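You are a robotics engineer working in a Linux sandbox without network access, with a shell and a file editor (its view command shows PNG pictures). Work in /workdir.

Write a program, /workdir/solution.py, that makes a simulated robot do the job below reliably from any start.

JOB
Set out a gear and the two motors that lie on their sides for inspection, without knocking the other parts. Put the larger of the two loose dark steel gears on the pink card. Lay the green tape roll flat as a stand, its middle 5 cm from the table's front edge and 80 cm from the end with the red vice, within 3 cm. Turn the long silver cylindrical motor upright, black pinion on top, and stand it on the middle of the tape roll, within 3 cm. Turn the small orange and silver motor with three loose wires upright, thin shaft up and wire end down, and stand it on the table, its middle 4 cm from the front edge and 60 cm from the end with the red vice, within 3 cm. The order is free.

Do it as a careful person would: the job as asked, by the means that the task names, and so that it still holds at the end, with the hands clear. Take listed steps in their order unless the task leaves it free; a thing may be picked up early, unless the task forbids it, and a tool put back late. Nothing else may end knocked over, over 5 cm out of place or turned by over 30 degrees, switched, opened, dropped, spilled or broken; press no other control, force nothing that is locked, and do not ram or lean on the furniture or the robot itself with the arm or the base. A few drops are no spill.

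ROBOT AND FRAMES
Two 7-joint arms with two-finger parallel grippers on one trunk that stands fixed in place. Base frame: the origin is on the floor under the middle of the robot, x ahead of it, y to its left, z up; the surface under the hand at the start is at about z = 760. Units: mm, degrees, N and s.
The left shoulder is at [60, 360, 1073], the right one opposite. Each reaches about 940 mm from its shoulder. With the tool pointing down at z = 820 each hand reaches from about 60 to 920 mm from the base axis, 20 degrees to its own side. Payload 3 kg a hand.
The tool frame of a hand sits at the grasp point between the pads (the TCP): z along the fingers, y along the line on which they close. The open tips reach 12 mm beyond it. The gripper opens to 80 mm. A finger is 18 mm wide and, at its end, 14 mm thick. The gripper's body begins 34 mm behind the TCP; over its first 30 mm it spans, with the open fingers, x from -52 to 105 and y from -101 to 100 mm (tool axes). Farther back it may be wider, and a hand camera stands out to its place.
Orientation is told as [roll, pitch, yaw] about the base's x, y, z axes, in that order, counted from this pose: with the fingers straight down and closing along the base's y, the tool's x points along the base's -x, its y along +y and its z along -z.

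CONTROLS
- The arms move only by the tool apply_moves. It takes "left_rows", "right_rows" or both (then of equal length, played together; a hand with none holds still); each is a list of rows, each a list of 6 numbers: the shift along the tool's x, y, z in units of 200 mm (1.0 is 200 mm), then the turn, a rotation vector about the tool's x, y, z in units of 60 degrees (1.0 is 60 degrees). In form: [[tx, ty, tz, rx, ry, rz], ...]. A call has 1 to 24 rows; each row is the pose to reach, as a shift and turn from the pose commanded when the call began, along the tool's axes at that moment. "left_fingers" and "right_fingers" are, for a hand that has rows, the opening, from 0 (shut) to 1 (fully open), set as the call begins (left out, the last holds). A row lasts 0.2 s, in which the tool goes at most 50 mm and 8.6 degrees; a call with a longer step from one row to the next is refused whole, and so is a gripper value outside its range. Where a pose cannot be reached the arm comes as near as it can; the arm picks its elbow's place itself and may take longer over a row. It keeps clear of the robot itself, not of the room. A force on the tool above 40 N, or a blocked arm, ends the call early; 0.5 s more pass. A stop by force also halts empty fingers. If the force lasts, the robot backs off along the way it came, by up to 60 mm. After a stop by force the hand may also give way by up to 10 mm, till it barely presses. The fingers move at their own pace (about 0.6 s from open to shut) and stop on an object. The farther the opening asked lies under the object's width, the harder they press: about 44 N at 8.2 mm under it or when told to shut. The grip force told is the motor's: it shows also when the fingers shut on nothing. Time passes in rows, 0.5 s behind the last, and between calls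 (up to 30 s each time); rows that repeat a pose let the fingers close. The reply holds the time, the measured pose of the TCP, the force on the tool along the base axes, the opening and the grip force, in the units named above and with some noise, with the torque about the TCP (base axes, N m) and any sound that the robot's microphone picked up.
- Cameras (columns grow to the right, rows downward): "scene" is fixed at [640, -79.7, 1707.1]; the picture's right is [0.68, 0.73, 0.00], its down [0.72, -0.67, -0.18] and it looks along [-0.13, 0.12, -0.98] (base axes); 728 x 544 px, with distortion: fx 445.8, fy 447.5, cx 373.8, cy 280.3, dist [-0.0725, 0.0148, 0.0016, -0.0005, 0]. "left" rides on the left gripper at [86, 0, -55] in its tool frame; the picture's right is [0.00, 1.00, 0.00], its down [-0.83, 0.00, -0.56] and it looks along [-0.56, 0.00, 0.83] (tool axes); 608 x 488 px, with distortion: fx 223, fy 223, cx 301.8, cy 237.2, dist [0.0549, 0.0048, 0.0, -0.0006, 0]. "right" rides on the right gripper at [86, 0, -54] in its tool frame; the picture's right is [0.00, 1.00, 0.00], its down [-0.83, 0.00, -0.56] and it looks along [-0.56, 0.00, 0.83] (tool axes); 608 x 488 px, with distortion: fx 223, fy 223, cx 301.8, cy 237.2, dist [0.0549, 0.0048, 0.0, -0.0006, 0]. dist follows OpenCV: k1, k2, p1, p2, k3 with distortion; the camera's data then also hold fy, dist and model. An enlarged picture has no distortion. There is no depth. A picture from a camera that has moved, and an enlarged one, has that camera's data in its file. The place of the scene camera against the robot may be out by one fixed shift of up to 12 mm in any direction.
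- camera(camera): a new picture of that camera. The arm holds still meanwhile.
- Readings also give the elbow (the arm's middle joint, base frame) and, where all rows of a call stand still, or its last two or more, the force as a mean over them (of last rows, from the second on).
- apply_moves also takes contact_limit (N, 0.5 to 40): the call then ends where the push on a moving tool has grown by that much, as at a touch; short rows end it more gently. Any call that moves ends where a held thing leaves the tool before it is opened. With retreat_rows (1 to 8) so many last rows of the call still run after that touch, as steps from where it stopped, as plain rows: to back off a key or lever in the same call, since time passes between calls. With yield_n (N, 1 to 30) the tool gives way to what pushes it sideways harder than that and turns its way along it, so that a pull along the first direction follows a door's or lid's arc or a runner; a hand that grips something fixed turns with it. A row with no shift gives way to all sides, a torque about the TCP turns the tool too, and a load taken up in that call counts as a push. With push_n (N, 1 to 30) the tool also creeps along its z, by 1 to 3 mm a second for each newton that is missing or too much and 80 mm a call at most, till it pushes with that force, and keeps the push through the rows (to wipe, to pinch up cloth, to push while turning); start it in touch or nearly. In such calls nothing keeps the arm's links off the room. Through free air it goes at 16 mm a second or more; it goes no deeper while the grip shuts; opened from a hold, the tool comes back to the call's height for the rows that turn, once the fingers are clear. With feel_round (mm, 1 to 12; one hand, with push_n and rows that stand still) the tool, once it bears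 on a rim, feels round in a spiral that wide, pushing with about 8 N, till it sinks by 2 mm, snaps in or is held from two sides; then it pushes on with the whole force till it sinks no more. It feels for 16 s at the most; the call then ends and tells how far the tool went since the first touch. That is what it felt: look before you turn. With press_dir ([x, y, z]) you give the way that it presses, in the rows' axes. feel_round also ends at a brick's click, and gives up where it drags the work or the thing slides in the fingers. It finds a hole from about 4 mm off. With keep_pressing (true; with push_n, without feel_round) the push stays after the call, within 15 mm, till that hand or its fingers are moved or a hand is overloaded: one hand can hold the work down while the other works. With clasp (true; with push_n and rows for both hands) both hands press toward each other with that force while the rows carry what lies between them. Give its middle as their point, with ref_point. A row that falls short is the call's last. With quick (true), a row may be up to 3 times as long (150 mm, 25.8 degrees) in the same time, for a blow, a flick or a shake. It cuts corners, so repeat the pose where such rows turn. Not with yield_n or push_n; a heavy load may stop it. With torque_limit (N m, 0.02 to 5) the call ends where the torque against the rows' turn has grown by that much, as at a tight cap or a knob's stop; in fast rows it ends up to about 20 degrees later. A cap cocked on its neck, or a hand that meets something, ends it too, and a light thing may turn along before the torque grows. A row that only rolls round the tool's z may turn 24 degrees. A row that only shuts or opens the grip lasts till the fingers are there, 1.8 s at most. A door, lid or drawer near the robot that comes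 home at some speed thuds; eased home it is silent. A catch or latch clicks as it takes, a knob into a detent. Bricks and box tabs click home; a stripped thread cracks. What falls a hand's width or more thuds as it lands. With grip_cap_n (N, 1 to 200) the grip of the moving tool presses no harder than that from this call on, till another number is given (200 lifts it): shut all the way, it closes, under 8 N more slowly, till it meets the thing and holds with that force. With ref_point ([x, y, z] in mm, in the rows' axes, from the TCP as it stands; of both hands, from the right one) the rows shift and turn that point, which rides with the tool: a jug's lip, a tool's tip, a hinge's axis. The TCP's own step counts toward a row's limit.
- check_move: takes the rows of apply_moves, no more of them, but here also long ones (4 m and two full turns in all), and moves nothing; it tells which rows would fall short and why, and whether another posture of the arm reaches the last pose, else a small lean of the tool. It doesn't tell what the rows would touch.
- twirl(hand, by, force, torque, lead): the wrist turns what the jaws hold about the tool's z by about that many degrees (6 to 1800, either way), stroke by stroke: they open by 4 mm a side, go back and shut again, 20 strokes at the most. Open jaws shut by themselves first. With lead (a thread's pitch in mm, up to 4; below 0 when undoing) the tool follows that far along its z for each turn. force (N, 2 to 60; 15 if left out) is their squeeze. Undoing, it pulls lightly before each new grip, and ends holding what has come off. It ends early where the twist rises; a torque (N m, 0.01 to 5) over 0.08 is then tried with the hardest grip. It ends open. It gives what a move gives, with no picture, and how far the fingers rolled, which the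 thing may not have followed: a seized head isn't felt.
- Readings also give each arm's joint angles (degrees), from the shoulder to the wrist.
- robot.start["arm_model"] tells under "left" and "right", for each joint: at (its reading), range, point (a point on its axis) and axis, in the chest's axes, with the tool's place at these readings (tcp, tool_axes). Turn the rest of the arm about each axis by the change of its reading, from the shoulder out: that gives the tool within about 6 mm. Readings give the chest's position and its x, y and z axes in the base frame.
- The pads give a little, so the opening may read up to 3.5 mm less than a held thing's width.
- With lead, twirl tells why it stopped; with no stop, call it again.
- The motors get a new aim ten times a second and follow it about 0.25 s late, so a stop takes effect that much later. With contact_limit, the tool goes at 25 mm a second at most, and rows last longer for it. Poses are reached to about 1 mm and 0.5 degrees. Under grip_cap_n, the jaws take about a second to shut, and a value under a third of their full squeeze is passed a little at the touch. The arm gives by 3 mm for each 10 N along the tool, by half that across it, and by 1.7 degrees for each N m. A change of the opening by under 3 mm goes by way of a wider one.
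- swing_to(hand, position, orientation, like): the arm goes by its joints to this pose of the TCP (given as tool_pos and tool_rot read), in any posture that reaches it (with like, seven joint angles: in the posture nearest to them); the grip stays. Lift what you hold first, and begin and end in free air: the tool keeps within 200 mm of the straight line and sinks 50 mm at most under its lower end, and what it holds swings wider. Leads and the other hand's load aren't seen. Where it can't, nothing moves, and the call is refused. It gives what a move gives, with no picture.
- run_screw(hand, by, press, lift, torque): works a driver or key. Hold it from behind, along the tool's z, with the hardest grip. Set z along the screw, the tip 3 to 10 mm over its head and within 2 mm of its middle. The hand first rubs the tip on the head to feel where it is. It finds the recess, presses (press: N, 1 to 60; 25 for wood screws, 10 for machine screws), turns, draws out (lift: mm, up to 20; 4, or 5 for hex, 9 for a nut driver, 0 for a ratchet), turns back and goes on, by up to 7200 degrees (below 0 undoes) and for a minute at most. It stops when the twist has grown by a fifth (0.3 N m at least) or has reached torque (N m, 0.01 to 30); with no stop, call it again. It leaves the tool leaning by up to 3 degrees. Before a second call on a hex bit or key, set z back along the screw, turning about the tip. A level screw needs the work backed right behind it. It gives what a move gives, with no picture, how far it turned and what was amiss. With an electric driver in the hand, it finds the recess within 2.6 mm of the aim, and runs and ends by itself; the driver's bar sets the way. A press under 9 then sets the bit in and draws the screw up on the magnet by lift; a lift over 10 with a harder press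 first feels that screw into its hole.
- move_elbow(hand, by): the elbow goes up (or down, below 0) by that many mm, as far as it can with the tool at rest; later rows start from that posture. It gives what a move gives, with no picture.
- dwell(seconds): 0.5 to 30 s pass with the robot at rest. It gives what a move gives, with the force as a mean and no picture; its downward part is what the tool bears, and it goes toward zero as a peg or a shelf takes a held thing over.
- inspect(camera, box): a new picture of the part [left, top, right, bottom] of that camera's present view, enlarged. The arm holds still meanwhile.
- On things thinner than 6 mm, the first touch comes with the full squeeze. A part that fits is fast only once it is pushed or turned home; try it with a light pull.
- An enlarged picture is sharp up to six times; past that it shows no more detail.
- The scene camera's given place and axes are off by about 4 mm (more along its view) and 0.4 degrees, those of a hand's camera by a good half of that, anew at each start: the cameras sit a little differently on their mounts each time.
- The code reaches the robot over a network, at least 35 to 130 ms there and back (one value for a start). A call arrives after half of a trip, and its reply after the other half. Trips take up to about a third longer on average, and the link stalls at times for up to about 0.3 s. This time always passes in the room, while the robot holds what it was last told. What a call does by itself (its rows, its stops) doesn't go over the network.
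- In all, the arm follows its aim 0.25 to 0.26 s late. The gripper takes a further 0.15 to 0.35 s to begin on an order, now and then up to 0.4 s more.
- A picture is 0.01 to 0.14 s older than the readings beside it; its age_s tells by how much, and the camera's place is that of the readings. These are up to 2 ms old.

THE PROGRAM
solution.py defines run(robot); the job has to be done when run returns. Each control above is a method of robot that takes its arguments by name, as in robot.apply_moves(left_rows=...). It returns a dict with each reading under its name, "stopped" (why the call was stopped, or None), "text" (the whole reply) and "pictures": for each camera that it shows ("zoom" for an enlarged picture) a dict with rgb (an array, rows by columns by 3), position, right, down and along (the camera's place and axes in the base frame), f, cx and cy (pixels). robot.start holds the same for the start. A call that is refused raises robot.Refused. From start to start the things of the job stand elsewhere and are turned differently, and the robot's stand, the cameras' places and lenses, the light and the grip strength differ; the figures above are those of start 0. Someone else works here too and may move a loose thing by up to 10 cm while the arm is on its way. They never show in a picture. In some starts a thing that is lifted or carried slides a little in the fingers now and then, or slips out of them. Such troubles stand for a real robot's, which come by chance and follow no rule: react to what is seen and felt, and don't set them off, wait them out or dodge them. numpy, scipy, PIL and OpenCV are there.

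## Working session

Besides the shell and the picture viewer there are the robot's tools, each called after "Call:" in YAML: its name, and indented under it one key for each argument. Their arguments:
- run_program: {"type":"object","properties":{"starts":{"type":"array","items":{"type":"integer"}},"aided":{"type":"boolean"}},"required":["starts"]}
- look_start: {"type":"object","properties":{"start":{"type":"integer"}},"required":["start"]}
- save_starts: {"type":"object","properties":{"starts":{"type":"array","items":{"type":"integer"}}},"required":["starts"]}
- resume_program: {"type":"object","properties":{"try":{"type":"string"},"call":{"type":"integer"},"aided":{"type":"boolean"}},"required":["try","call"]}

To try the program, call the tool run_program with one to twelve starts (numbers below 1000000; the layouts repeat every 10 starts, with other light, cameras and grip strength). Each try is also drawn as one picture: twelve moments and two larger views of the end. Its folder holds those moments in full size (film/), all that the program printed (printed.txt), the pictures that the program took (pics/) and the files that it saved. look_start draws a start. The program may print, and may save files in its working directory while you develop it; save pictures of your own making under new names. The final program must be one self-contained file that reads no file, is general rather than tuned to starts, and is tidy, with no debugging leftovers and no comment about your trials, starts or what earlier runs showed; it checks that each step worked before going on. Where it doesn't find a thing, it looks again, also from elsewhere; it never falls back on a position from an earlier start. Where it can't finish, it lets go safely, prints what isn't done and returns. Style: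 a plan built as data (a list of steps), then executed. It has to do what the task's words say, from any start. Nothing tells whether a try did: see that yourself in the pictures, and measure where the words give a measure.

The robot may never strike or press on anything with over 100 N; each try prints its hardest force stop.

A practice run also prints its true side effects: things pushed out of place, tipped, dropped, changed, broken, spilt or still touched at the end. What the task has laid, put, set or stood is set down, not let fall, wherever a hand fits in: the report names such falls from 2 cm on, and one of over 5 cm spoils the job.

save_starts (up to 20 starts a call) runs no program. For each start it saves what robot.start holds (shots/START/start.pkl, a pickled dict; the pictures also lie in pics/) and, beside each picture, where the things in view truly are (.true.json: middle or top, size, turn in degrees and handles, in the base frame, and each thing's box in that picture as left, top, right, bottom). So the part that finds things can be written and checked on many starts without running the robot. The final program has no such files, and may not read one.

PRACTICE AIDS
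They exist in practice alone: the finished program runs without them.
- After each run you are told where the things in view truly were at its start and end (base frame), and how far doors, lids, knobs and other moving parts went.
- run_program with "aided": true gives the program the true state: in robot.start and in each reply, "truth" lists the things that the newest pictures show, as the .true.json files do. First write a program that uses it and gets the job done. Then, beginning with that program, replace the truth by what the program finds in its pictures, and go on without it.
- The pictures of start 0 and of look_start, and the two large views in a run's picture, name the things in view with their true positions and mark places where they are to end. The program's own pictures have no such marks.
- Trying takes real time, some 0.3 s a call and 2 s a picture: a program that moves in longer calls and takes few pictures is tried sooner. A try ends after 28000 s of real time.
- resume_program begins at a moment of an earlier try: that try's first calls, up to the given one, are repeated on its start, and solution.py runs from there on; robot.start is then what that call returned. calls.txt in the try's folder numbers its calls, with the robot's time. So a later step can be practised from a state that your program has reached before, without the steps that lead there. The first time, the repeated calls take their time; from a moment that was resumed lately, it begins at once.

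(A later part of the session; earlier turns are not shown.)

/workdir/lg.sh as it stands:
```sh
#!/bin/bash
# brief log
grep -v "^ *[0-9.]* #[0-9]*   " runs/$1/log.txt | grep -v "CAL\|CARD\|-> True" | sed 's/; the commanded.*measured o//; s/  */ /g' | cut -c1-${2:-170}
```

Call:
run_program:
  starts: [35,37,38,39,43,46]

```text
start 35: the program ran to its end; ended at 483 s after 367 calls; force stops 0; side effects: none; picture: runs/012_start35/film.png
truly, at the start (base frame, mm): large spur gear middle [458.0, 147.0, 768.0], turned -171.0 degrees; index card middle [681.0, 100.0, 760.0], turned 79.0 degrees; insulating tape middle [438.0, -253.0, 769.0], turned 114.0 degrees; table front strip top [530.0, -200.0, 760.0], turned -90.0 degrees; brushed motor middle [724.0, -81.0, 779.0], turned 91.0 degrees; brushless motor middle [755.0, -18.0, 775.0], turned 177.0 degrees; rubber stamp middle [720.0, 230.0, 794.0], turned -90.0 degrees; hollow-ended pulley middle [738.0, -201.0, 790.0], turned to 0.0 degrees (shut 0.0, open 360.0); five-way motor plug middle [712.0, -216.0, 764.0], turned -13.0 degrees; motor lead middle [717.0, -244.0, 766.0]; ferrite-lead round stepper motor middle [740.0, -201.0, 770.0], turned -91.0 degrees; pinion middle [743.0, -279.0, 790.0], turned to -0.0 degrees (shut 0.0, open 360.0); brass-pinion round stepper motor middle [742.0, -277.0, 771.0], turned -146.0 degrees; phase wire middle [717.0, -20.0, 767.0]; phase wire middle [717.0, -10.0, 765.0]; parts scale tare button middle [834.0, 345.0, 779.0], slid to -0.0 (shut 0.0, open 2.0)
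truly, at the end (base frame, mm): large spur gear middle [680.0, 99.0, 768.0], turned 169.0 degrees; index card middle [681.0, 100.0, 760.0], turned 79.0 degrees; insulating tape middle [457.0, -124.0, 769.0], turned 123.0 degrees; table front strip top [530.0, -200.0, 760.0], turned -90.0 degrees; brushed motor middle [457.0, -124.0, 804.0], turned 61.0 degrees; brushless motor middle [447.0, 77.0, 764.0], turned 113.0 degrees; vice jaw middle [400.0, 590.0, 830.0], slid to 0.0 (shut 0.0, open 80.0); tester power key middle [714.0, -700.0, 814.0], slid to -0.0 (shut 0.0, open 2.0); tester speed dial middle [745.0, -710.0, 821.0], turned to 0.0 degrees (shut 0.0, open 120.0); pinion middle [743.0, -279.0, 790.0], turned to -0.0 degrees (shut 0.0, open 360.0); tester run key middle [714.0, -731.0, 814.0], slid to -0.0 (shut 0.0, open 2.0); end-stop block middle [804.0, -346.0, 773.0], turned -90.0 degrees; brass-pinion round stepper motor middle [742.0, -277.0, 771.0], turned -146.0 degrees; vice screw bar middle [325.0, 590.0, 806.0], turned to 0.0 degrees (shut 0.0, open 200.0); tester ohm key middle [714.0, -762.0, 814.0], slid to -0.0 (shut 0.0, open 2.0); parts scale tare button middle [834.0, 345.0, 779.0], slid to -0.0 (shut 0.0, open 2.0)
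truly, parts that move: hollow-ended pulley turns from 0 (shut) to 360 (open) degrees: 0 at the start, 0 to 0 on the way, 0 at the end; pinion turns from 0 (shut) to 360 (open) degrees: -0 at the start, -0 to -0 on the way, -0 at the end; parts scale tare button slides from 0 (shut) to 2 (open) mm: -0 at the start, -0 to -0 on the way, -0 at the end; tester power key slides from 0 (shut) to 2 (open) mm: -0 at the start, -0 to -0 on the way, -0 at the end; motor bell turns from 0 (shut) to 360 (open) degrees: 0.1 at the start, 0.1 to 1.1 on the way, 0.1 at the end; tester speed dial turns from 0 (shut) to 120 (open) degrees: 0 at the start, 0 to 0 on the way, 0 at the end; tester run key slides from 0 (shut) to 2 (open) mm: -0 at the start, -0 to -0 on the way, -0 at the end; large flanged pulley turns from 0 (shut) to 360 (open) degrees: 0 at the start, 0 to 0 on the way, 0 at the end
put the large gear on the pink card: the large gear is not seen where it was
All steps are done.

start 37: the program ran to its end; ended at 2093 s after 1644 calls; force stops 0; side effects: none; picture: runs/012_start37/film.png
truly, at the start (base frame, mm): large spur gear middle [464.0, 53.0, 768.0], turned 90.0 degrees; index card middle [670.0, 70.0, 760.0], turned -90.0 degrees; insulating tape middle [473.0, -269.0, 769.0], turned 29.0 degrees; table front strip top [530.0, -250.0, 760.0], turned -90.0 degrees; brushed motor middle [724.0, -131.0, 779.0], turned 91.0 degrees; brushless motor middle [755.0, -68.0, 775.0], turned 177.0 degrees; rubber stamp middle [720.0, 180.0, 794.0], turned -90.0 degrees; parts scale tare button middle [834.0, 295.0, 779.0], slid to -0.0 (shut 0.0, open 2.0); five-way motor plug middle [712.0, -266.0, 764.0], turned -13.0 degrees;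 motor lead middle [717.0, -294.0, 766.0]; hollow-ended pulley middle [738.0, -251.0, 790.0], turned to 0.0 degrees (shut 0.0, open 360.0); pinion middle [743.0, -329.0, 790.0], turned to -0.0 degrees (shut 0.0, open 360.0); ferrite-lead round stepper motor middle [740.0, -251.0, 770.0], turned -91.0 degrees; brass-pinion round stepper motor middle [742.0, -328.0, 771.0], turned -146.0 degrees; motor lead middle [771.0, -245.0, 771.0]; end-stop lead middle [797.0, -337.0, 782.0]
truly, at the end (base frame, mm): large spur gear middle [672.0, 70.0, 768.0], turned 85.0 degrees; index card middle [670.0, 70.0, 760.0], turned -90.0 degrees; insulating tape middle [455.0, -169.0, 769.0], turned 2.0 degrees; table front strip top [530.0, -250.0, 760.0], turned -90.0 degrees; brushed motor middle [455.0, -171.0, 804.0], turned 59.0 degrees; brushless motor middle [442.0, 29.0, 764.0], turned 93.0 degrees; vice jaw middle [400.0, 540.0, 830.0], slid to 0.0 (shut 0.0, open 80.0); pinion middle [743.0, -329.0, 790.0], turned to -0.0 degrees (shut 0.0, open 360.0); brass-pinion round stepper motor middle [742.0, -328.0, 771.0], turned -146.0 degrees; pinion middle [792.0, -341.0, 784.0], turned to -0.0 degrees (shut 0.0, open 360.0); end-stop block middle [804.0, -396.0, 773.0], turned -90.0 degrees; motor lead middle [717.0, -294.0, 766.0]; end-stop lead middle [797.0, -337.0, 782.0]; black-faced round stepper motor middle [791.0, -338.0, 768.0], turned -160.0 degrees; hollow-ended pulley middle [738.0, -251.0, 790.0], turned to 0.0 degrees (shut 0.0, open 360.0); thick guide rod middle [827.0, -410.0, 765.0], turned -91.0 degrees
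truly, parts that move: parts scale tare button slides from 0 (shut) to 2 (open) mm: -0 at the start, -0 to -0 on the way, -0 at the end; hollow-ended pulley turns from 0 (shut) to 360 (open) degrees: 0 at the start, 0 to 0 on the way, 0 at the end; pinion turns from 0 (shut) to 360 (open) degrees: -0 at the start, -0 to -0 on the way, -0 at the end; tester power key slides from 0 (shut) to 2 (open) mm: -0 at the start, -0 to -0 on the way, -0 at the end; pinion turns from 0 (shut) to 360 (open) degrees: -0 at the start, -0 to -0 on the way, -0 at the end; pinion turns from 0 (shut) to 360 (open) degrees: -0 at the start, -0 to -0 on the way, -0 at the end; vice jaw slides from 0 (shut) to 80 (open) mm: 0 at the start, 0 to 0 on the way, 0 at the end; vice screw bar turns from 0 (shut) to 200 (open) degrees: 0 at the start, 0 to 0 on the way, 0 at the end
put the large gear on the pink card: the load slipped in the fingers
lay the tape roll as a stand: the tape roll is not seen where it was
stand the long motor on the tape roll: stopped in row 6 (right hand): the held thing left the tool; the commanded pose is now the measured one
stand the long motor on the tape roll: the load slipped in the fingers
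stand the long motor on the tape roll: the load slipped in the fingers
stand the long motor on the tape roll: the load slipped in the fingers
stand the long motor on the tape roll: the right hand fell short
stand the long motor on the tape roll: the long motor was not found
take the long motor out from among the other parts: the long motor was not found
stand the long motor on the tape roll: the right hand fell short
stand the long motor on the tape roll: the right hand fell short
stand the long motor on the tape roll: the long motor is not seen where it was
All steps are done.

start 38: the program ran to its end; ended at 609 s after 465 calls; force stops 0; side effects: none; picture: runs/012_start38/film.png
truly, at the start (base frame, mm): large spur gear middle [562.0, 354.0, 768.0], turned -171.0 degrees; index card middle [730.0, 39.0, 760.0], turned 70.0 degrees; insulating tape middle [611.0, -278.0, 769.0], turned -154.0 degrees; table front strip top [580.0, -250.0, 760.0], turned -90.0 degrees; brushed motor middle [774.0, -131.0, 779.0], turned 91.0 degrees; brushless motor middle [805.0, -68.0, 775.0], turned 177.0 degrees; five-way motor plug middle [762.0, -266.0, 764.0], turned -13.0 degrees; hollow-ended pulley middle [788.0, -251.0, 790.0], turned to 0.0 degrees (shut 0.0, open 360.0); rubber stamp middle [770.0, 180.0, 794.0], turned -90.0 degrees; motor lead middle [767.0, -294.0, 766.0]; ferrite-lead round stepper motor middle [790.0, -251.0, 770.0], turned -91.0 degrees; pinion middle [793.0, -329.0, 790.0], turned to -0.0 degrees (shut 0.0, open 360.0); phase wire middle [767.0, -70.0, 767.0]; brass-pinion round stepper motor middle [792.0, -328.0, 771.0], turned -146.0 degrees; phase wire middle [767.0, -65.0, 766.0]; phase wire middle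 [767.0, -60.0, 765.0]
truly, at the end (base frame, mm): large spur gear middle [729.0, 38.0, 768.0], turned 156.0 degrees; index card middle [730.0, 39.0, 760.0], turned 70.0 degrees; insulating tape middle [505.0, -171.0, 769.0], turned -151.0 degrees; table front strip top [580.0, -250.0, 760.0], turned -90.0 degrees; brushed motor middle [504.0, -172.0, 804.0], turned 76.0 degrees; brushless motor middle [498.0, 28.0, 764.0], turned 102.0 degrees; vice jaw middle [450.0, 540.0, 830.0], slid to 0.0 (shut 0.0, open 80.0); vice screw bar middle [375.0, 540.0, 806.0], turned to 0.0 degrees (shut 0.0, open 200.0); pinion middle [793.0, -329.0, 790.0], turned to -0.0 degrees (shut 0.0, open 360.0); brass-pinion round stepper motor middle [792.0, -328.0, 771.0], turned -146.0 degrees; motor lead middle [767.0, -294.0, 766.0]; pinion middle [504.0, -172.0, 841.0], turned to -0.0 degrees (shut 0.0, open 360.0); pinion middle [842.0, -341.0, 784.0], turned to -0.0 degrees (shut 0.0, open 360.0); end-stop block middle [854.0, -396.0, 773.0], turned -90.0 degrees; end-stop lead middle [847.0, -337.0, 782.0]; tester power key middle [764.0, -750.0, 814.0], slid to -0.0 (shut 0.0, open 2.0)
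truly, parts that move: hollow-ended pulley turns from 0 (shut) to 360 (open) degrees: 0 at the start, 0 to 0 on the way, 0 at the end; pinion turns from 0 (shut) to 360 (open) degrees: -0 at the start, -0 to -0 on the way, -0 at the end; vice jaw slides from 0 (shut) to 80 (open) mm: 0 at the start, 0 to 0 on the way, 0 at the end; parts scale tare button slides from 0 (shut) to 2 (open) mm: -0 at the start, -0 to -0 on the way, -0 at the end; vice screw bar turns from 0 (shut) to 200 (open) degrees: 0 at the start, 0 to 0 on the way, 0 at the end; pinion turns from 0 (shut) to 360 (open) degrees: -0 at the start, -0 to -0 on the way, -0 at the end; pinion turns from 0 (shut) to 360 (open) degrees: -0 at the start, -0 to -0 on the way, -0 at the end; brass gear turns from 0 (shut) to 360 (open) degrees: 0 at the start, 0 to 0 on the way, 0 at the end
put the large gear on the pink card: stopped in row 5 (left hand): the held thing left the tool; the commanded pose is now the measured one
stand the long motor on the tape roll: stopped in row 7 (right hand): the held thing left the tool; the commanded pose is now the measured one
All steps are done.

start 39: the program ran to its end; ended at 432 s after 329 calls; force stops 0; side effects: none; picture: runs/012_start39/film.png
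truly, at the start (base frame, mm): large spur gear middle [565.0, 91.0, 768.0], turned 41.0 degrees; index card middle [670.0, 170.0, 760.0], turned -90.0 degrees; insulating tape middle [607.0, -75.0, 769.0], turned -69.0 degrees; table front strip top [530.0, -150.0, 760.0], turned -90.0 degrees; brushed motor middle [724.0, -31.0, 779.0], turned 91.0 degrees; brushless motor middle [755.0, 32.0, 775.0], turned 177.0 degrees; rubber stamp middle [720.0, 280.0, 794.0], turned -90.0 degrees; hollow-ended pulley middle [738.0, -151.0, 790.0], turned to 0.0 degrees (shut 0.0, open 360.0); pinion middle [743.0, -229.0, 790.0], turned to -0.0 degrees (shut 0.0, open 360.0); motor lead middle [717.0, -194.0, 766.0]; five-way motor plug middle [712.0, -166.0, 764.0], turned -13.0 degrees; ferrite-lead round stepper motor middle [740.0, -151.0, 770.0], turned -91.0 degrees; brass-pinion round stepper motor middle [742.0, -228.0, 771.0], turned -146.0 degrees; motor lead middle [771.0, -145.0, 771.0]; phase wire middle [717.0, 40.0, 765.0]; pinion middle [792.0, -241.0, 784.0], turned to -0.0 degrees (shut 0.0, open 360.0)
truly, at the end (base frame, mm): large spur gear middle [671.0, 169.0, 768.0], turned 66.0 degrees; index card middle [670.0, 170.0, 760.0], turned -90.0 degrees; insulating tape middle [458.0, -72.0, 769.0], turned -54.0 degrees; table front strip top [530.0, -150.0, 760.0], turned -90.0 degrees; brushed motor middle [457.0, -72.0, 804.0], turned 69.0 degrees; brushless motor middle [450.0, 129.0, 764.0], turned 134.0 degrees; tester power key middle [714.0, -650.0, 814.0], slid to -0.0 (shut 0.0, open 2.0); tester run key middle [714.0, -681.0, 814.0], slid to -0.0 (shut 0.0, open 2.0); vice jaw middle [400.0, 640.0, 830.0], slid to 0.0 (shut 0.0, open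 80.0); tester ohm key middle [714.0, -712.0, 814.0], slid to -0.0 (shut 0.0, open 2.0); tester direction knob middle [745.0, -708.0, 821.0], turned to 0.0 degrees (shut 0.0, open 60.0); rubber stamp middle [720.0, 280.0, 794.0], turned -90.0 degrees; stepper tester middle [750.0, -630.0, 786.0], turned -90.0 degrees; parts scale tare button middle [834.0, 395.0, 779.0], slid to -0.0 (shut 0.0, open 2.0); pinion middle [743.0, -229.0, 790.0], turned to -0.0 degrees (shut 0.0, open 360.0); end-stop block middle [804.0, -296.0, 773.0], turned -90.0 degrees
truly, parts that move: hollow-ended pulley turns from 0 (shut) to 360 (open) degrees: 0 at the start, 0 to 0 on the way, 0 at the end; pinion turns from 0 (shut) to 360 (open) degrees: -0 at the start, -0 to -0 on the way, -0 at the end; pinion turns from 0 (shut) to 360 (open) degrees: -0 at the start, -0 to -0 on the way, -0 at the end; tester power key slides from 0 (shut) to 2 (open) mm: -0 at the start, -0 to -0 on the way, -0 at the end; tester speed dial turns from 0 (shut) to 120 (open) degrees: 0 at the start, 0 to 0 on the way, 0 at the end; tester run key slides from 0 (shut) to 2 (open) mm: -0 at the start, -0 to -0 on the way, -0 at the end; motor bell turns from 0 (shut) to 360 (open) degrees: 0.1 at the start, -0.6 to 1.2 on the way, -0.6 at the end; tester direction knob turns from 0 (shut) to 60 (open) degrees: 0 at the start, 0 to 0 on the way, 0 at the end
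All steps are done.

start 43: the program ran to its end; ended at 466 s after 366 calls; force stops 0; side effects: none; picture: runs/012_start43/film.png
truly, at the start (base frame, mm): large spur gear middle [524.0, 31.0, 768.0], turned -143.0 degrees; index card middle [728.0, 92.0, 760.0], turned -110.0 degrees; insulating tape middle [637.0, -245.0, 769.0], turned 6.0 degrees; table front strip top [580.0, -200.0, 760.0], turned -90.0 degrees; brushed motor middle [774.0, -81.0, 779.0], turned 91.0 degrees; brushless motor middle [805.0, -18.0, 775.0], turned 177.0 degrees; rubber stamp middle [770.0, 230.0, 794.0], turned -90.0 degrees; five-way motor plug middle [762.0, -216.0, 764.0], turned -13.0 degrees; motor lead middle [767.0, -244.0, 766.0]; hollow-ended pulley middle [788.0, -201.0, 790.0], turned to 0.0 degrees (shut 0.0, open 360.0); pinion middle [793.0, -279.0, 790.0], turned to -0.0 degrees (shut 0.0, open 360.0); ferrite-lead round stepper motor middle [790.0, -201.0, 770.0], turned -91.0 degrees; brass-pinion round stepper motor middle [792.0, -278.0, 771.0], turned -146.0 degrees; motor lead middle [821.0, -195.0, 771.0]; phase wire middle [767.0, -10.0, 765.0]; phase wire middle [767.0, -15.0, 766.0]
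truly, at the end (base frame, mm): large spur gear middle [727.0, 91.0, 768.0], turned -147.0 degrees; index card middle [728.0, 92.0, 760.0], turned -110.0 degrees; insulating tape middle [504.0, -121.0, 769.0], turned 9.0 degrees; table front strip top [580.0, -200.0, 760.0], turned -90.0 degrees; brushed motor middle [506.0, -123.0, 804.0], turned 61.0 degrees; brushless motor middle [499.0, 78.0, 764.0], turned 114.0 degrees; vice jaw middle [450.0, 590.0, 830.0], slid to 0.0 (shut 0.0, open 80.0); vice screw bar middle [375.0, 590.0, 806.0], turned to 0.0 degrees (shut 0.0, open 200.0); tester run key middle [764.0, -731.0, 814.0], slid to -0.0 (shut 0.0, open 2.0); pinion middle [793.0, -279.0, 790.0], turned to -0.0 degrees (shut 0.0, open 360.0); brass-pinion round stepper motor middle [792.0, -278.0, 771.0], turned -146.0 degrees; end-stop block middle [854.0, -346.0, 773.0], turned -90.0 degrees; tester ohm key middle [764.0, -762.0, 814.0], slid to -0.0 (shut 0.0, open 2.0); rubber stamp middle [770.0, 230.0, 794.0], turned -90.0 degrees; pinion middle [842.0, -291.0, 784.0], turned to -0.0 degrees (shut 0.0, open 360.0); motor lead middle [767.0, -244.0, 766.0]
truly, parts that move: hollow-ended pulley turns from 0 (shut) to 360 (open) degrees: 0 at the start, 0 to 0 on the way, 0 at the end; pinion turns from 0 (shut) to 360 (open) degrees: -0 at the start, -0 to -0 on the way, 0 at the end; tester power key slides from 0 (shut) to 2 (open) mm: -0 at the start, -0 to -0 on the way, -0 at the end; tester speed dial turns from 0 (shut) to 120 (open) degrees: 0 at the start, 0 to 0 on the way, 0 at the end; motor bell turns from 0 (shut) to 360 (open) degrees: 0.1 at the start, 0.1 to 2.6 on the way, 2 at the end; tester run key slides from 0 (shut) to 2 (open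) mm: -0 at the start, -0 to -0 on the way, -0 at the end; vice jaw slides from 0 (shut) to 80 (open) mm: 0 at the start, 0 to 0 on the way, 0 at the end; pinion turns from 0 (shut) to 360 (open) degrees: -0 at the start, -0 to -0 on the way, -0 at the end
put the large gear on the pink card: stopped in row 4 (left hand): the held thing left the tool; the commanded pose is now the measured one
All steps are done.

start 46: the program ran to its end; ended at 596 s after 463 calls; force stops 0; side effects: none; picture: runs/012_start46/film.png
truly, at the start (base frame, mm): large spur gear middle [513.0, 137.0, 768.0], turned 73.0 degrees; index card middle [670.0, 170.0, 760.0], turned -90.0 degrees; insulating tape middle [499.0, -16.0, 769.0], turned 143.0 degrees; table front strip top [530.0, -150.0, 760.0], turned -90.0 degrees; brushed motor middle [724.0, -31.0, 779.0], turned 91.0 degrees; brushless motor middle [755.0, 32.0, 775.0], turned 177.0 degrees; rubber stamp middle [720.0, 280.0, 794.0], turned -90.0 degrees; five-way motor plug middle [712.0, -166.0, 764.0], turned -13.0 degrees; motor lead middle [717.0, -194.0, 766.0]; hollow-ended pulley middle [738.0, -151.0, 790.0], turned to 0.0 degrees (shut 0.0, open 360.0); pinion middle [743.0, -229.0, 790.0], turned to -0.0 degrees (shut 0.0, open 360.0); ferrite-lead round stepper motor middle [740.0, -151.0, 770.0], turned -91.0 degrees; phase wire middle [717.0, 40.0, 765.0]; brass-pinion round stepper motor middle [742.0, -228.0, 771.0], turned -146.0 degrees; phase wire middle [717.0, 35.0, 766.0]; phase wire middle [717.0, 30.0, 767.0]
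truly, at the end (base frame, mm): large spur gear middle [669.0, 169.0, 768.0], turned 48.0 degrees; index card middle [670.0, 170.0, 760.0], turned -90.0 degrees; insulating tape middle [456.0, -70.0, 769.0], turned 139.0 degrees; table front strip top [530.0, -150.0, 760.0], turned -90.0 degrees; brushed motor middle [456.0, -71.0, 804.0], turned 10.0 degrees; brushless motor middle [445.0, 129.0, 764.0], turned 82.0 degrees; tester power key middle [714.0, -650.0, 814.0], slid to -0.0 (shut 0.0, open 2.0); tester run key middle [714.0, -681.0, 814.0], slid to -0.0 (shut 0.0, open 2.0); vice jaw middle [400.0, 640.0, 830.0], slid to 0.0 (shut 0.0, open 80.0); tester ohm key middle [714.0, -712.0, 814.0], slid to -0.0 (shut 0.0, open 2.0); tester direction knob middle [745.0, -708.0, 821.0], turned to 0.0 degrees (shut 0.0, open 60.0); rubber stamp middle [720.0, 280.0, 794.0], turned -90.0 degrees; stepper tester middle [750.0, -630.0, 786.0], turned -90.0 degrees; parts scale tare button middle [834.0, 395.0, 779.0], slid to -0.0 (shut 0.0, open 2.0); pinion middle [743.0, -229.0, 790.0], turned to -0.0 degrees (shut 0.0, open 360.0); end-stop block middle [804.0, -296.0, 773.0], turned -90.0 degrees
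truly, parts that move: hollow-ended pulley turns from 0 (shut) to 360 (open) degrees: 0 at the start, 0 to 0 on the way, 0 at the end; pinion turns from 0 (shut) to 360 (open) degrees: -0 at the start, -0 to -0 on the way, -0 at the end; tester power key slides from 0 (shut) to 2 (open) mm: -0 at the start, -0 to -0 on the way, -0 at the end; tester speed dial turns from 0 (shut) to 120 (open) degrees: 0 at the start, 0 to 0 on the way, 0 at the end; motor bell turns from 0 (shut) to 360 (open) degrees: 0.1 at the start, -4.8 to 41.2 on the way, 40.7 at the end; tester run key slides from 0 (shut) to 2 (open) mm: -0 at the start, -0 to -0 on the way, -0 at the end; tester direction knob turns from 0 (shut) to 60 (open) degrees: 0 at the start, 0 to 0 on the way, 0 at the end; parts scale tare button slides from 0 (shut) to 2 (open) mm: -0 at the start, -0 to -0 on the way, -0 at the end
stand the small motor on the table: the load slipped in the fingers
stand the small motor on the table: the load slipped in the fingers
stand the long motor on the tape roll: stopped in row 6 (right hand): the held thing left the tool; the commanded pose is now the measured one
stand the long motor on the tape roll: the load slipped in the fingers
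stand the long motor on the tape roll: the load slipped in the fingers
All steps are done.
```

```bash
cd /workdir; ./lg.sh 012_start37 175 | awk '$1>480' | grep -v "MEASURE tape" | awk '{ if ($3=="MEASURE") {n++; if (n>6) next} else n=0; print}' | head -90
```

```text
 511.4 #377 MEASURE long motor [ 454.1 -164.1 804.3] az 174 el 73 s 0.64 from [ 455.6 -171. 804.6]
 516.8 #382 WAY left cost 0.0 w 37 grip [ 450. -164. 817. 0. 0. -45.] via [ 460. -156. 829. 0. 0. -45.] place [ 455. -166. 817. 0. 13. -50.] room 181
 525.2 #387 PRE [ 453.7 -162.5 804.3] az 168 el 73 s 0.63 [-0.4 1.6 0. ]
 533.1 #391 TROUBLE advance the load slipped in the fingers STEP long tape -> None
 535.0 #392 LOWER True to 760.0 at [ 451. -163.1 823.2 0.1 0.2 -45. ] gap 36.9
 558.4 #410 MEASURE long motor [ 452.4 -166.1 804.5] az 166 el 72 s 0.64 from [ 451.9 -163.8 813.5]
 564.7 #415 WAY left cost 0.0 w 37 grip [ 449. -165. 817. 0. 0. -60.] via [ 459. -158. 829. 0. 0. -60.] place [ 453. -168. 817. 0. 12. -60.] room 181
 573.1 #420 PRE [ 452.6 -163.8 804.5] az 166 el 72 s 0.63 [0.2 2.4 0. ]
 581.1 #424 TROUBLE advance the load slipped in the fingers STEP long tape -> None
 582.7 #425 LOWER True to 760.0 at [ 449.5 -164.5 826.2 -0.1 -0.2 -59.9] gap 37.3
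 608.3 #444 MEASURE long motor [ 449.5 -166.3 801.4] az 175 el 76 s 0.51 from [ 451.4 -166.5 812.7]
 613.8 #449 WAY left cost 0.0 w 37 grip [ 446. -166. 814. 0. 0. -60.] via [ 456. -162. 829. 0. 0. -60.] place [ 452. -172. 817. 0. 8. -60.] room 180
 622.3 #454 PRE [ 449.9 -166.9 801.4] az 171 el 76 s 0.50 [ 0.4 -0.6 0. ]
 630.0 #458 TROUBLE advance the load slipped in the fingers STEP long tape -> None
 632.1 #459 LOWER True to 760.0 at [ 447.4 -165.5 819.7 -0.1 0.2 -59.9] gap 37.1
 657.6 #477 MEASURE long motor [ 447.5 -166.7 802.6] az 166 el 76 s 0.53 from [ 448.9 -166. 810.6]
 663.1 #482 WAY left cost 0.0 w 37 grip [ 444. -166. 815. 0. 0. -60.] via [ 454. -162. 829. 0. 0. -60.] place [ 451. -172. 817. 0. 10. -60.] room 183
 671.5 #487 PRE [ 448.4 -166.4 802.6] az 166 el 76 s 0.57 [0.8 0.3 0. ]
 684.0 #494 TROUBLE move the right hand fell short move right [ 311.1 -336.8 1010.8 0. -12.6 23.7] [-52 -99 51 174 64 99 -69] gap 80.2 
 684.0 #494 TROUBLE advance the right hand fell short STEP long tape -> None
 685.8 #495 LOWER True to 760.0 at [ 451.6 -171.6 824.4 -0.1 10.1 -59.9] gap 37.4
 717.8 #515 MEASURE long motor [ 447.8 -167. 796.4] az 172 el 79 s 0.40 from [ 451.2 -170.4 814. ]
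 735.3 #531 MEASURE long motor [837.3 -56.6 778.5] az -179 el 0 s 0.32 from [828.7 -72.5 778.5]
 741.0 #537 MEASURE long motor [824.7 -69.6 784.2] az -158 el 75 s 0.36 from [ 833.7 -119.5 778.5]
 746.7 #543 MEASURE long motor [836.4 -68.9 778.5] az 180 el 0 s 0.32 from [824.7 -69.6 784.2]
 753.6 #549 MEASURE long motor [ 781.2 -340. 778.5] az 160 el 0 s 0.35 from [ 742.1 -326.4 778.5]
 759.1 #555 MEASURE long motor [ 811.5 -348.6 778.5] az -76 el 0 s 0.35 from [ 781.2 -340. 778.5]
1105.9 #871 TROUBLE advance the long motor was not found STEP long tape -> None
1116.0 #877 MEASURE large gear [671.5 69.2 764. ] az 5 el 90 s 0.65 from [671.7 69.2 764. ]
1132.6 #892 MEASURE long motor [ 443.7 -167.7 801.5] az 154 el 80 s 0.41 from [ 451.2 -170.4 814. ]
1152.6 #909 MEASURE long motor [ 836.2 -121.4 778.5] az -175 el 0 s 0.31 from [820.9 -72.6 778.5]
1158.3 #915 MEASURE long motor [ 834.5 -128.2 778.5] az -179 el 0 s 0.32 from [ 836.2 -121.4 778.5]
1167.4 #921 MEASURE long motor [ 780.6 -339.4 778.5] az 161 el 0 s 0.34 from [ 742.2 -326.6 778.5]
1173.1 #927 MEASURE long motor [ 810. -356.9 778.5] az -90 el 0 s 0.34 from [ 780.6 -339.4 778.5]
1627.6 #1316 TROUBLE advance the long motor was not found STEP long open -> None
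1637.5 #1323 MEASURE small motor [441.8 27.8 781. ] az 13 el 90 s 0.53 from [441.7 27.9 781. ]
1658.5 #1339 MEASURE long motor [ 447.4 -172.4 799. ] az 136 el 75 s 0.42 from [ 451.2 -170.4 814. ]
1664.2 #1344 WAY left cost 0.0 w 37 grip [ 445. -170. 812. 0. 0. -60.] via [ 455. -168. 830. 0. 0. -60.] place [ 456. -178. 818. 0. 14. -60.] room 186
1673.0 #1349 PRE [ 450.9 -173.3 799. ] az 152 el 75 s 0.49 [ 3.5 -0.8 0. ]
1685.8 #1356 TROUBLE move the right hand fell short move right [ 314.5 -340. 1013.1 0. -12.3 24.1] [ 55 -99 -54 174 -60 91 25] gap 80.2 
1685.8 #1356 TROUBLE advance the right hand fell short STEP long tape -> None
1688.8 #1357 LOWER True to 760.0 at [ 453. -178. 818.4 0.3 14.2 -60.1] gap 37.2
1718.6 #1378 MEASURE long motor [ 455.3 -174.2 799.6] az 150 el 75 s 0.43 from [ 456. -178.5 814.6]
1724.2 #1383 WAY left cost 0.0 w 37 grip [ 452. -172. 812. 0. 0. -60.] via [ 462. -174. 829. 0. 0. -60.] place [ 455. -184. 817. 0. 13. -60.] room 190
1732.9 #1388 PRE [ 455.3 -177.6 799.6] az 136 el 75 s 0.53 [ 0. -3.5 0. ]
1745.9 #1395 TROUBLE move the right hand fell short move right [ 313.9 -343.6 1014.9 0.1 -12.1 23.9] [ 54 -99 -54 174 -60 91 25] gap 80.2 
1745.9 #1395 TROUBLE advance the right hand fell short STEP long tape -> None
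1748.7 #1396 LOWER True to 760.0 at [ 455.8 -184.1 819.9 -0.3 13.2 -60. ] gap 36.7
1777.8 #1416 MEASURE long motor [ 454.2 -182.3 798.2] az 112 el 69 s 0.42 from [ 455.4 -182.6 816.2]
1783.3 #1421 WAY left cost 0.0 w 37 grip [ 452. -178. 810. 0. 0. -45.] via [ 537. -143. 822. 0. 0. -45.] place [561. -69. 803. 0. 20. -45.] room 199
1791.7 #1426 PRE [ 456.3 -181.9 798.2] az 123 el 68 s 0.51 [2.1 0.5 0. ]
1804.3 #1434 LOWER True to 796.9 at [563.3 -67.9 818.3 0.1 19.5 -45.2] gap 37.0
1807.4 #1436 STEP tape (50, 800) -> False
1807.4 #1436 STEP long tape -> False
1840.5 #1466 MEASURE long motor [558.9 -45.8 786.2] az 141 el -24 s 0.54 from [560. -70. 790.]
1840.5 #1466 WAY right cost 12.9 w 37 grip [559. -46. 786. 0. -12. 141.] via [525. 189. 798. 0. -12. 141.] place [540. 170. 778. 0. -36. 15.] room 35
1850.3 #1471 PRE [550.3 -43.5 786.2] az 146 el -23 s 0.50 [-8.6 2.2 0. ]
1850.3 #1471 TROUBLE advance the long motor is not seen where it was STEP tape (50, 800) -> None
1850.3 #1471 TROUBLE advance the long motor is not seen where it was STEP long tape -> None
1865.3 #1484 WAY left cost 0.0 w 62 grip [578. -92. 772. 0. 0. -45.] via [ 515. -160. 784. 0. 0. -50.] place [ 455. -170. 772. 0. 0. -50.] room 167
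1874.8 #1489 PRE [578.4 -89.8 769.5] az 0 el 90 s 0.54 [0.3 2.1 0. ]
1888.8 #1497 LOWER True to 766.0 at [ 455.8 -169.9 772.2 -0.2 0.2 -50.1] gap 60.7
1891.9 #1499 STEP tape (50, 800) -> False
1891.9 #1499 STEP long tape -> False
1914.2 #1517 MEASURE long motor [596.4 2.9 778.5] az 153 el 0 s 0.54 from [558.9 -45.8 786.2]
1919.9 #1523 MEASURE long motor [596.9 2.8 778.5] az 153 el 0 s 0.55 from [596.4 2.9 778.5]
1926.3 #1528 WAY left cost 3.7 w 37 grip [597. 3. 778. 0. -24. -27.] via [595. -60. 790. 0. -24. -27.] place [ 560. -70. 778. 0. -24. -150.] room 80
1935.2 #1533 PRE [595.9 4.2 778.5] az 152 el 0 s 0.51 [-1. 1.4 0. ]
1953.8 #1543 LOWER True to 772.5 at [ 561.7 -70. 778.4 -0.1 -24. -149.9] gap 36.8
1957.1 #1545 STEP long tape -> False
1981.4 #1563 MEASURE long motor [562.5 -70.4 778.5] az 30 el 0 s 0.57 from [560. -70. 778.5]
1987.5 #1568 WAY left cost 1.0 w 37 grip [562. -70. 778. 0. 45. 30.] via [ 590. -260. 817. 0. -45. 10.] place [ 455. -170. 805. 0. -45. 10.] room 110
1996.9 #1573 PRE [563.6 -69.7 778.5] az 31 el 0 s 0.63 [1.1 0.7 0. ]
2018.9 #1585 INHAND [ 457.3 -168. 814.6] az -90 el 90 s 0.57 expected [ 455.6 -168.3 817.7] az -52 el 90 s 0.00
2023.3 #1587 LOWER True to 801.2 at [ 454.2 -170.9 806.2 0.2 -45. 9.9] gap 37.2
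2026.4 #1589 STEP long tape -> False
2048.9 #1604 MEASURE long motor [ 454.5 -171.3 805. ] az -1 el 90 s 0.60 from [ 454.8 -169.9 804.6]
2056.2 #1610 MEASURE large gear [671.7 69.2 764. ] az 3 el 90 s 0.64 from [671.5 69.2 764. ]
2068.6 #1624 MEASURE long motor [ 454.6 -171.3 805. ] az -6 el 90 s 0.61 from [ 454.5 -171.3 805. ]
2075.3 #1630 MEASURE small motor [441.8 28. 781. ] az 10 el 90 s 0.52 from [441.8 27.8 781. ]
2086.8 #1642 MEASURE long motor [ 454.6 -171.2 805. ] az -3 el 90 s 0.60 from [ 454.6 -171.3 805. ]
2093.3 #1645 END cpu 323
```

```bash
cd /workdir; awk '$1>380 && $1<537' runs/012_start37/log.txt | grep -v " fit \| locate " | sed 's/  */ /g' | cut -c1-170 | grep -v "gap 79\|gap 80"; python rp.py 012_start37 350 390 4 450
```

```text
 383.8 #288 MEASURE long motor [ 559.4 -289.9 778.5] az 0 el 0 s 0.55 from [ 559.9 -290.1 777.5]
 388.4 #293 WAY right cost 0.1 w 37 grip [ 559. -290. 778. 0. 45. 0.] via [ 491. -205. 817. 0. -45. -40.] place [ 456. -171. 805. 0. -45. -40.] room 127
 391.2 #295 move right [ 590.4 -289. 995.2 0.1 44.8 0.1] [ 5 32 1 84 4 109 6] gap 54.1 
 392.7 #296 move right [ 589.7 -290.1 863.7 0.2 44.9 0.1] [ 5 41 1 88 4 95 5] gap 54.1 
 395.5 #297 move right [ 590.9 -289.6 810.5 0.2 44.8 0.1] [ 5 47 1 87 4 91 5] gap 54.1 
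 395.5 #298 PRE [ 560.3 -290.4 778.5] az -0 el 0 s 0.67 [ 0.9 -0.5 0. ]
 398.7 #299 move right [ 562.7 -290.6 782.2 0.2 44.8 0.1] [ 5 46 1 95 4 84 4] gap 54.1 
 400.2 #300 move right [ 559.8 -290.4 779.3 0.2 44.8 0.1] [ 5 45 1 96 4 84 4] gap 54.1 
 402.0 #301 fingers 0 gap 36.9
 402.9 #302 move right [ 560.1 -290.1 802.4 -0.1 45.2 0. ] [ 5 43 1 96 4 86 5] gap 36.9 
 405.6 #303 TROUBLE move stopped in row 6 (right hand): the held thing left the tool; the commanded pose is now the measured move right [ 536.8 -260.8 808.4 0.1 15.1 -13.
 405.6 #303 TROUBLE advance stopped in row 6 (right hand): the held thing left the tool; the commanded pose is now the measured STEP long tape -> None
 407.4 #304 fingers 22 gap 21.9
 408.8 #305 move right [ 547.4 -264.2 852.1 0.1 15.1 -13.3] [ 9 18 1 127 8 48 17] gap 21.9 
 415.2 #312 MEASURE tape roll [ 455.6 -171. 769.5] az 7 el 90 s 0.77 from [ 455.7 -170.8 769.5]
 415.2 #312 STEP tape (50, 800) -> True
 419.8 #318 MEASURE long motor [ 546.5 -262.7 776.5] az -11 el 2 s 0.62 from [ 537. -260.3 807.4]
 424.6 #323 WAY right cost 0.1 w 37 grip [ 546. -263. 777. 0. 45. -11.] via [ 640. -253. 817. 0. -43. -60.] place [ 455. -171. 805. 0. -43. -60.] room 97
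 427.4 #325 move right [ 576.2 -268.7 995.9 0. 44.8 -11.4] [ 6 28 -1 90 12 105 15] gap 53.9 
 429.0 #326 move right [ 577.8 -270.6 865.8 0.2 44.9 -11.3] [ 6 38 -1 94 12 92 12] gap 53.9 
 432.0 #327 move right [ 576.8 -268.8 809.1 0.2 44.9 -11.4] [ 6 44 -1 93 12 87 11] gap 53.9 
 432.0 #328 PRE [ 546.7 -263. 776.5] az -12 el 2 s 0.55 [ 0.3 -0.4 0. ]
 434.9 #329 move right [ 549.4 -262.5 780.5 0.2 44.9 -11.4] [ 7 43 0 100 13 81 10] gap 53.9 
 436.7 #330 move right [ 546.5 -263. 776.8 0.2 44.9 -11.4] [ 8 43 -2 100 14 80 10] gap 53.9 
 438.6 #331 fingers 0 gap 37.1
 439.6 #332 move right [ 546.7 -262.6 802.1 0.2 44.9 -11.4] [ 8 40 -2 101 14 82 10] gap 37.1 
 441.6 #333 move right [ 577.3 -260. 807.3 0.3 15.6 -27.4] [ 14 27 -5 121 17 45 23] gap 37.1 
 443.5 #334 move right [ 608.9 -255.7 811.8 0.1 -14. -43.7] [ 39 28 -26 130 -1 17 62] gap 37.1 
 445.5 #335 move right [ 640.3 -252.5 817.3 0.2 -43.3 -59.9] [ 74 52 -55 123 -8 22 99] gap 37.1 
 446.9 #336 move right [ 579.2 -224.8 815.2 0.3 -43.7 -60.3] [ 86 51 -59 132 -3 22 101] gap 37.1 
 448.2 #337 move right [ 516.8 -197.2 816.3 0.3 -43.7 -60.4] [100 51 -62 139 4 24 101] gap 37.1 
 449.6 #338 move right [ 455.7 -170.6 815.8 0.2 -43.7 -60.4] [113 52 -65 144 12 28 101] gap 37.1 
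 457.9 #342 INHAND [ 455.8 -170.1 812.8] az -62 el 88 s 0.53 expected [ 456.2 -170.7 815.8] az 135 el 90 s 0.00
 459.4 #343 move right [ 462.3 -168.1 817. 0.3 -45.9 -60.4] [113 54 -65 143 11 30 102] gap 37.1 
 461.5 #344 move right [ 461.4 -168.3 810.6 0.3 -45.9 -60.4] [113 55 -64 143 12 29 102] gap 37.1 touch
 461.5 #344 LOWER True to 801.7 at [ 461.4 -168.3 810.6 0.3 -45.9 -60.4] gap 37.1
 462.4 #345 move right [ 461.6 -168.2 818.3 0.3 -45.9 -60.4] [114 54 -65 143 11 30 102] gap 37.1 
 462.4 #346 INHAND [ 461.6 -167.6 815.2] az 164 el 90 s 0.52 expected [ 462. -168.3 818.3] az 123 el 88 s 0.00
 464.0 #347 move right [ 461.6 -168.7 816.9 0.3 -45.9 -60.4] [113 54 -65 143 11 30 102] gap 37.1 
 465.8 #348 move right [ 460.9 -167.8 810.3 0.3 -45.9 -60.4] [113 56 -64 142 14 30 100] gap 37.1 touch
 465.8 #348 LOWER True to 801.7 at [ 460.9 -167.8 810.3 0.3 -45.9 -60.4] gap 37.1
 466.8 #349 move right [ 461.1 -168.6 818.6 0.3 -45.8 -60.4] [114 55 -65 143 14 30 100] gap 37.1 
 466.8 #350 INHAND [ 461.1 -168. 815.5] az 162 el 90 s 0.52 expected [ 461.5 -168.7 818.6] az 123 el 88 s 0.00
 468.3 #351 move right [ 461.5 -168.7 817.5 0.3 -45.9 -60.4] [114 55 -65 143 14 30 100] gap 37.1 
 470.4 #352 move right [ 462.7 -168.9 810.5 0.4 -45.9 -60.5] [113 56 -64 142 14 29 100] gap 37.1 touch
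 470.4 #352 LOWER True to 801.7 at [ 462.7 -168.9 810.5 0.4 -45.9 -60.5] gap 37.1
 471.4 #353 move right [ 461.5 -168.5 818.9 0.3 -45.8 -60.4] [114 55 -65 143 14 30 100] gap 37.1 
 471.4 #354 INHAND [ 461.6 -168. 815.7] az -82 el 90 s 0.53 expected [ 461.9 -168.6 818.9] az 123 el 88 s 0.00
 472.9 #355 move right [ 462.8 -168.6 816.4 0.3 -45.9 -60.4] [114 55 -65 143 14 30 100] gap 37.1 
 474.9 #356 move right [ 462. -168.5 810.4 0.2 -46.4 -60.4] [114 56 -64 142 14 30 101] gap 37.1 touch
 474.9 #356 LOWER True to 801.8 at [ 462. -168.5 810.4 0.2 -46.4 -60.4] gap 37.1
 476.8 #357 fingers 59 gap 59.1
 478.2 #358 move right [ 445.7 -139.4 841.4 0.2 -46.3 -60.3] [121 54 -69 142 13 37 102] gap 59.2 
 478.2 #358 STEP long tape -> False
 496.8 #364 swing [-3.8, 16.7, -8.0, 92.2, -2.8, 95.6, -11.6] None
 505.2 #371 MEASURE tape roll [ 456.6 -164.7 769.5] az -0 el 90 s 0.53 from [ 455.6 -171. 769.5]
 505.2 #371 STEP tape (50, 800) -> True
 511.4 #377 MEASURE long motor [ 454.1 -164.1 804.3] az 174 el 73 s 0.64 from [ 455.6 -171. 804.6]
 516.8 #382 WAY left cost 0.0 w 37 grip [ 450. -164. 817. 0. 0. -45.] via [ 460. -156. 829. 0. 0. -45.] place [ 455. -166. 817. 0. 13. -50.] room 181
 522.7 #384 move left [ 451.3 -163.5 994.8 -0.1 0. -45.2] [ 16 29 44 99 -22 61 22] gap 54.1 
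 524.2 #385 move left [ 451.5 -162.7 866.5 -0.1 0. -45.2] [ 20 40 38 102 -31 49 27] gap 54.1 
 525.2 #386 move left [ 451.2 -161.8 861.5 -0.1 0. -45.1] [ 20 40 37 102 -31 48 27] gap 54.1 
 525.2 #387 PRE [ 453.7 -162.5 804.3] az 168 el 73 s 0.63 [-0.4 1.6 0. ]
 528.1 #388 move left [ 451.5 -163.5 821.5 -0.1 0. -45.2] [ 22 44 34 102 -34 45 28] gap 54.1 
 529.7 #389 move left [ 451.6 -162.7 816.4 -0.1 0. -45.2] [ 22 44 34 101 -34 45 28] gap 54.1 
 531.5 #390 fingers 0 gap 39.2
 533.1 #391 move left [ 450.6 -162.5 827.1 -0.1 0.3 -45. ] [ 22 43 35 102 -33 46 28] gap 36.9 
 533.1 #391 TROUBLE advance the load slipped in the fingers STEP long tape -> None
 535.0 #392 move left [ 451. -163.1 823.2 0.1 0.2 -45. ] [ 22 44 34 101 -33 46 28] gap 36.9 touch
 535.0 #392 move left [ 451. -163.1 823.2 0.1 0.2 -45. ] [ 22 44 34 101 -33 46 28] gap 36.9 touch
 535.0 #392 move left [ 451. -163.1 823.2 0.1 0.2 -45. ] [ 22 44 34 101 -33 46 28] gap 36.9 touch
 535.0 #392 LOWER True to 760.0 at [ 451. -163.1 823.2 0.1 0.2 -45. ] gap 36.9
 536.8 #393 fingers 59 gap 59.0
```

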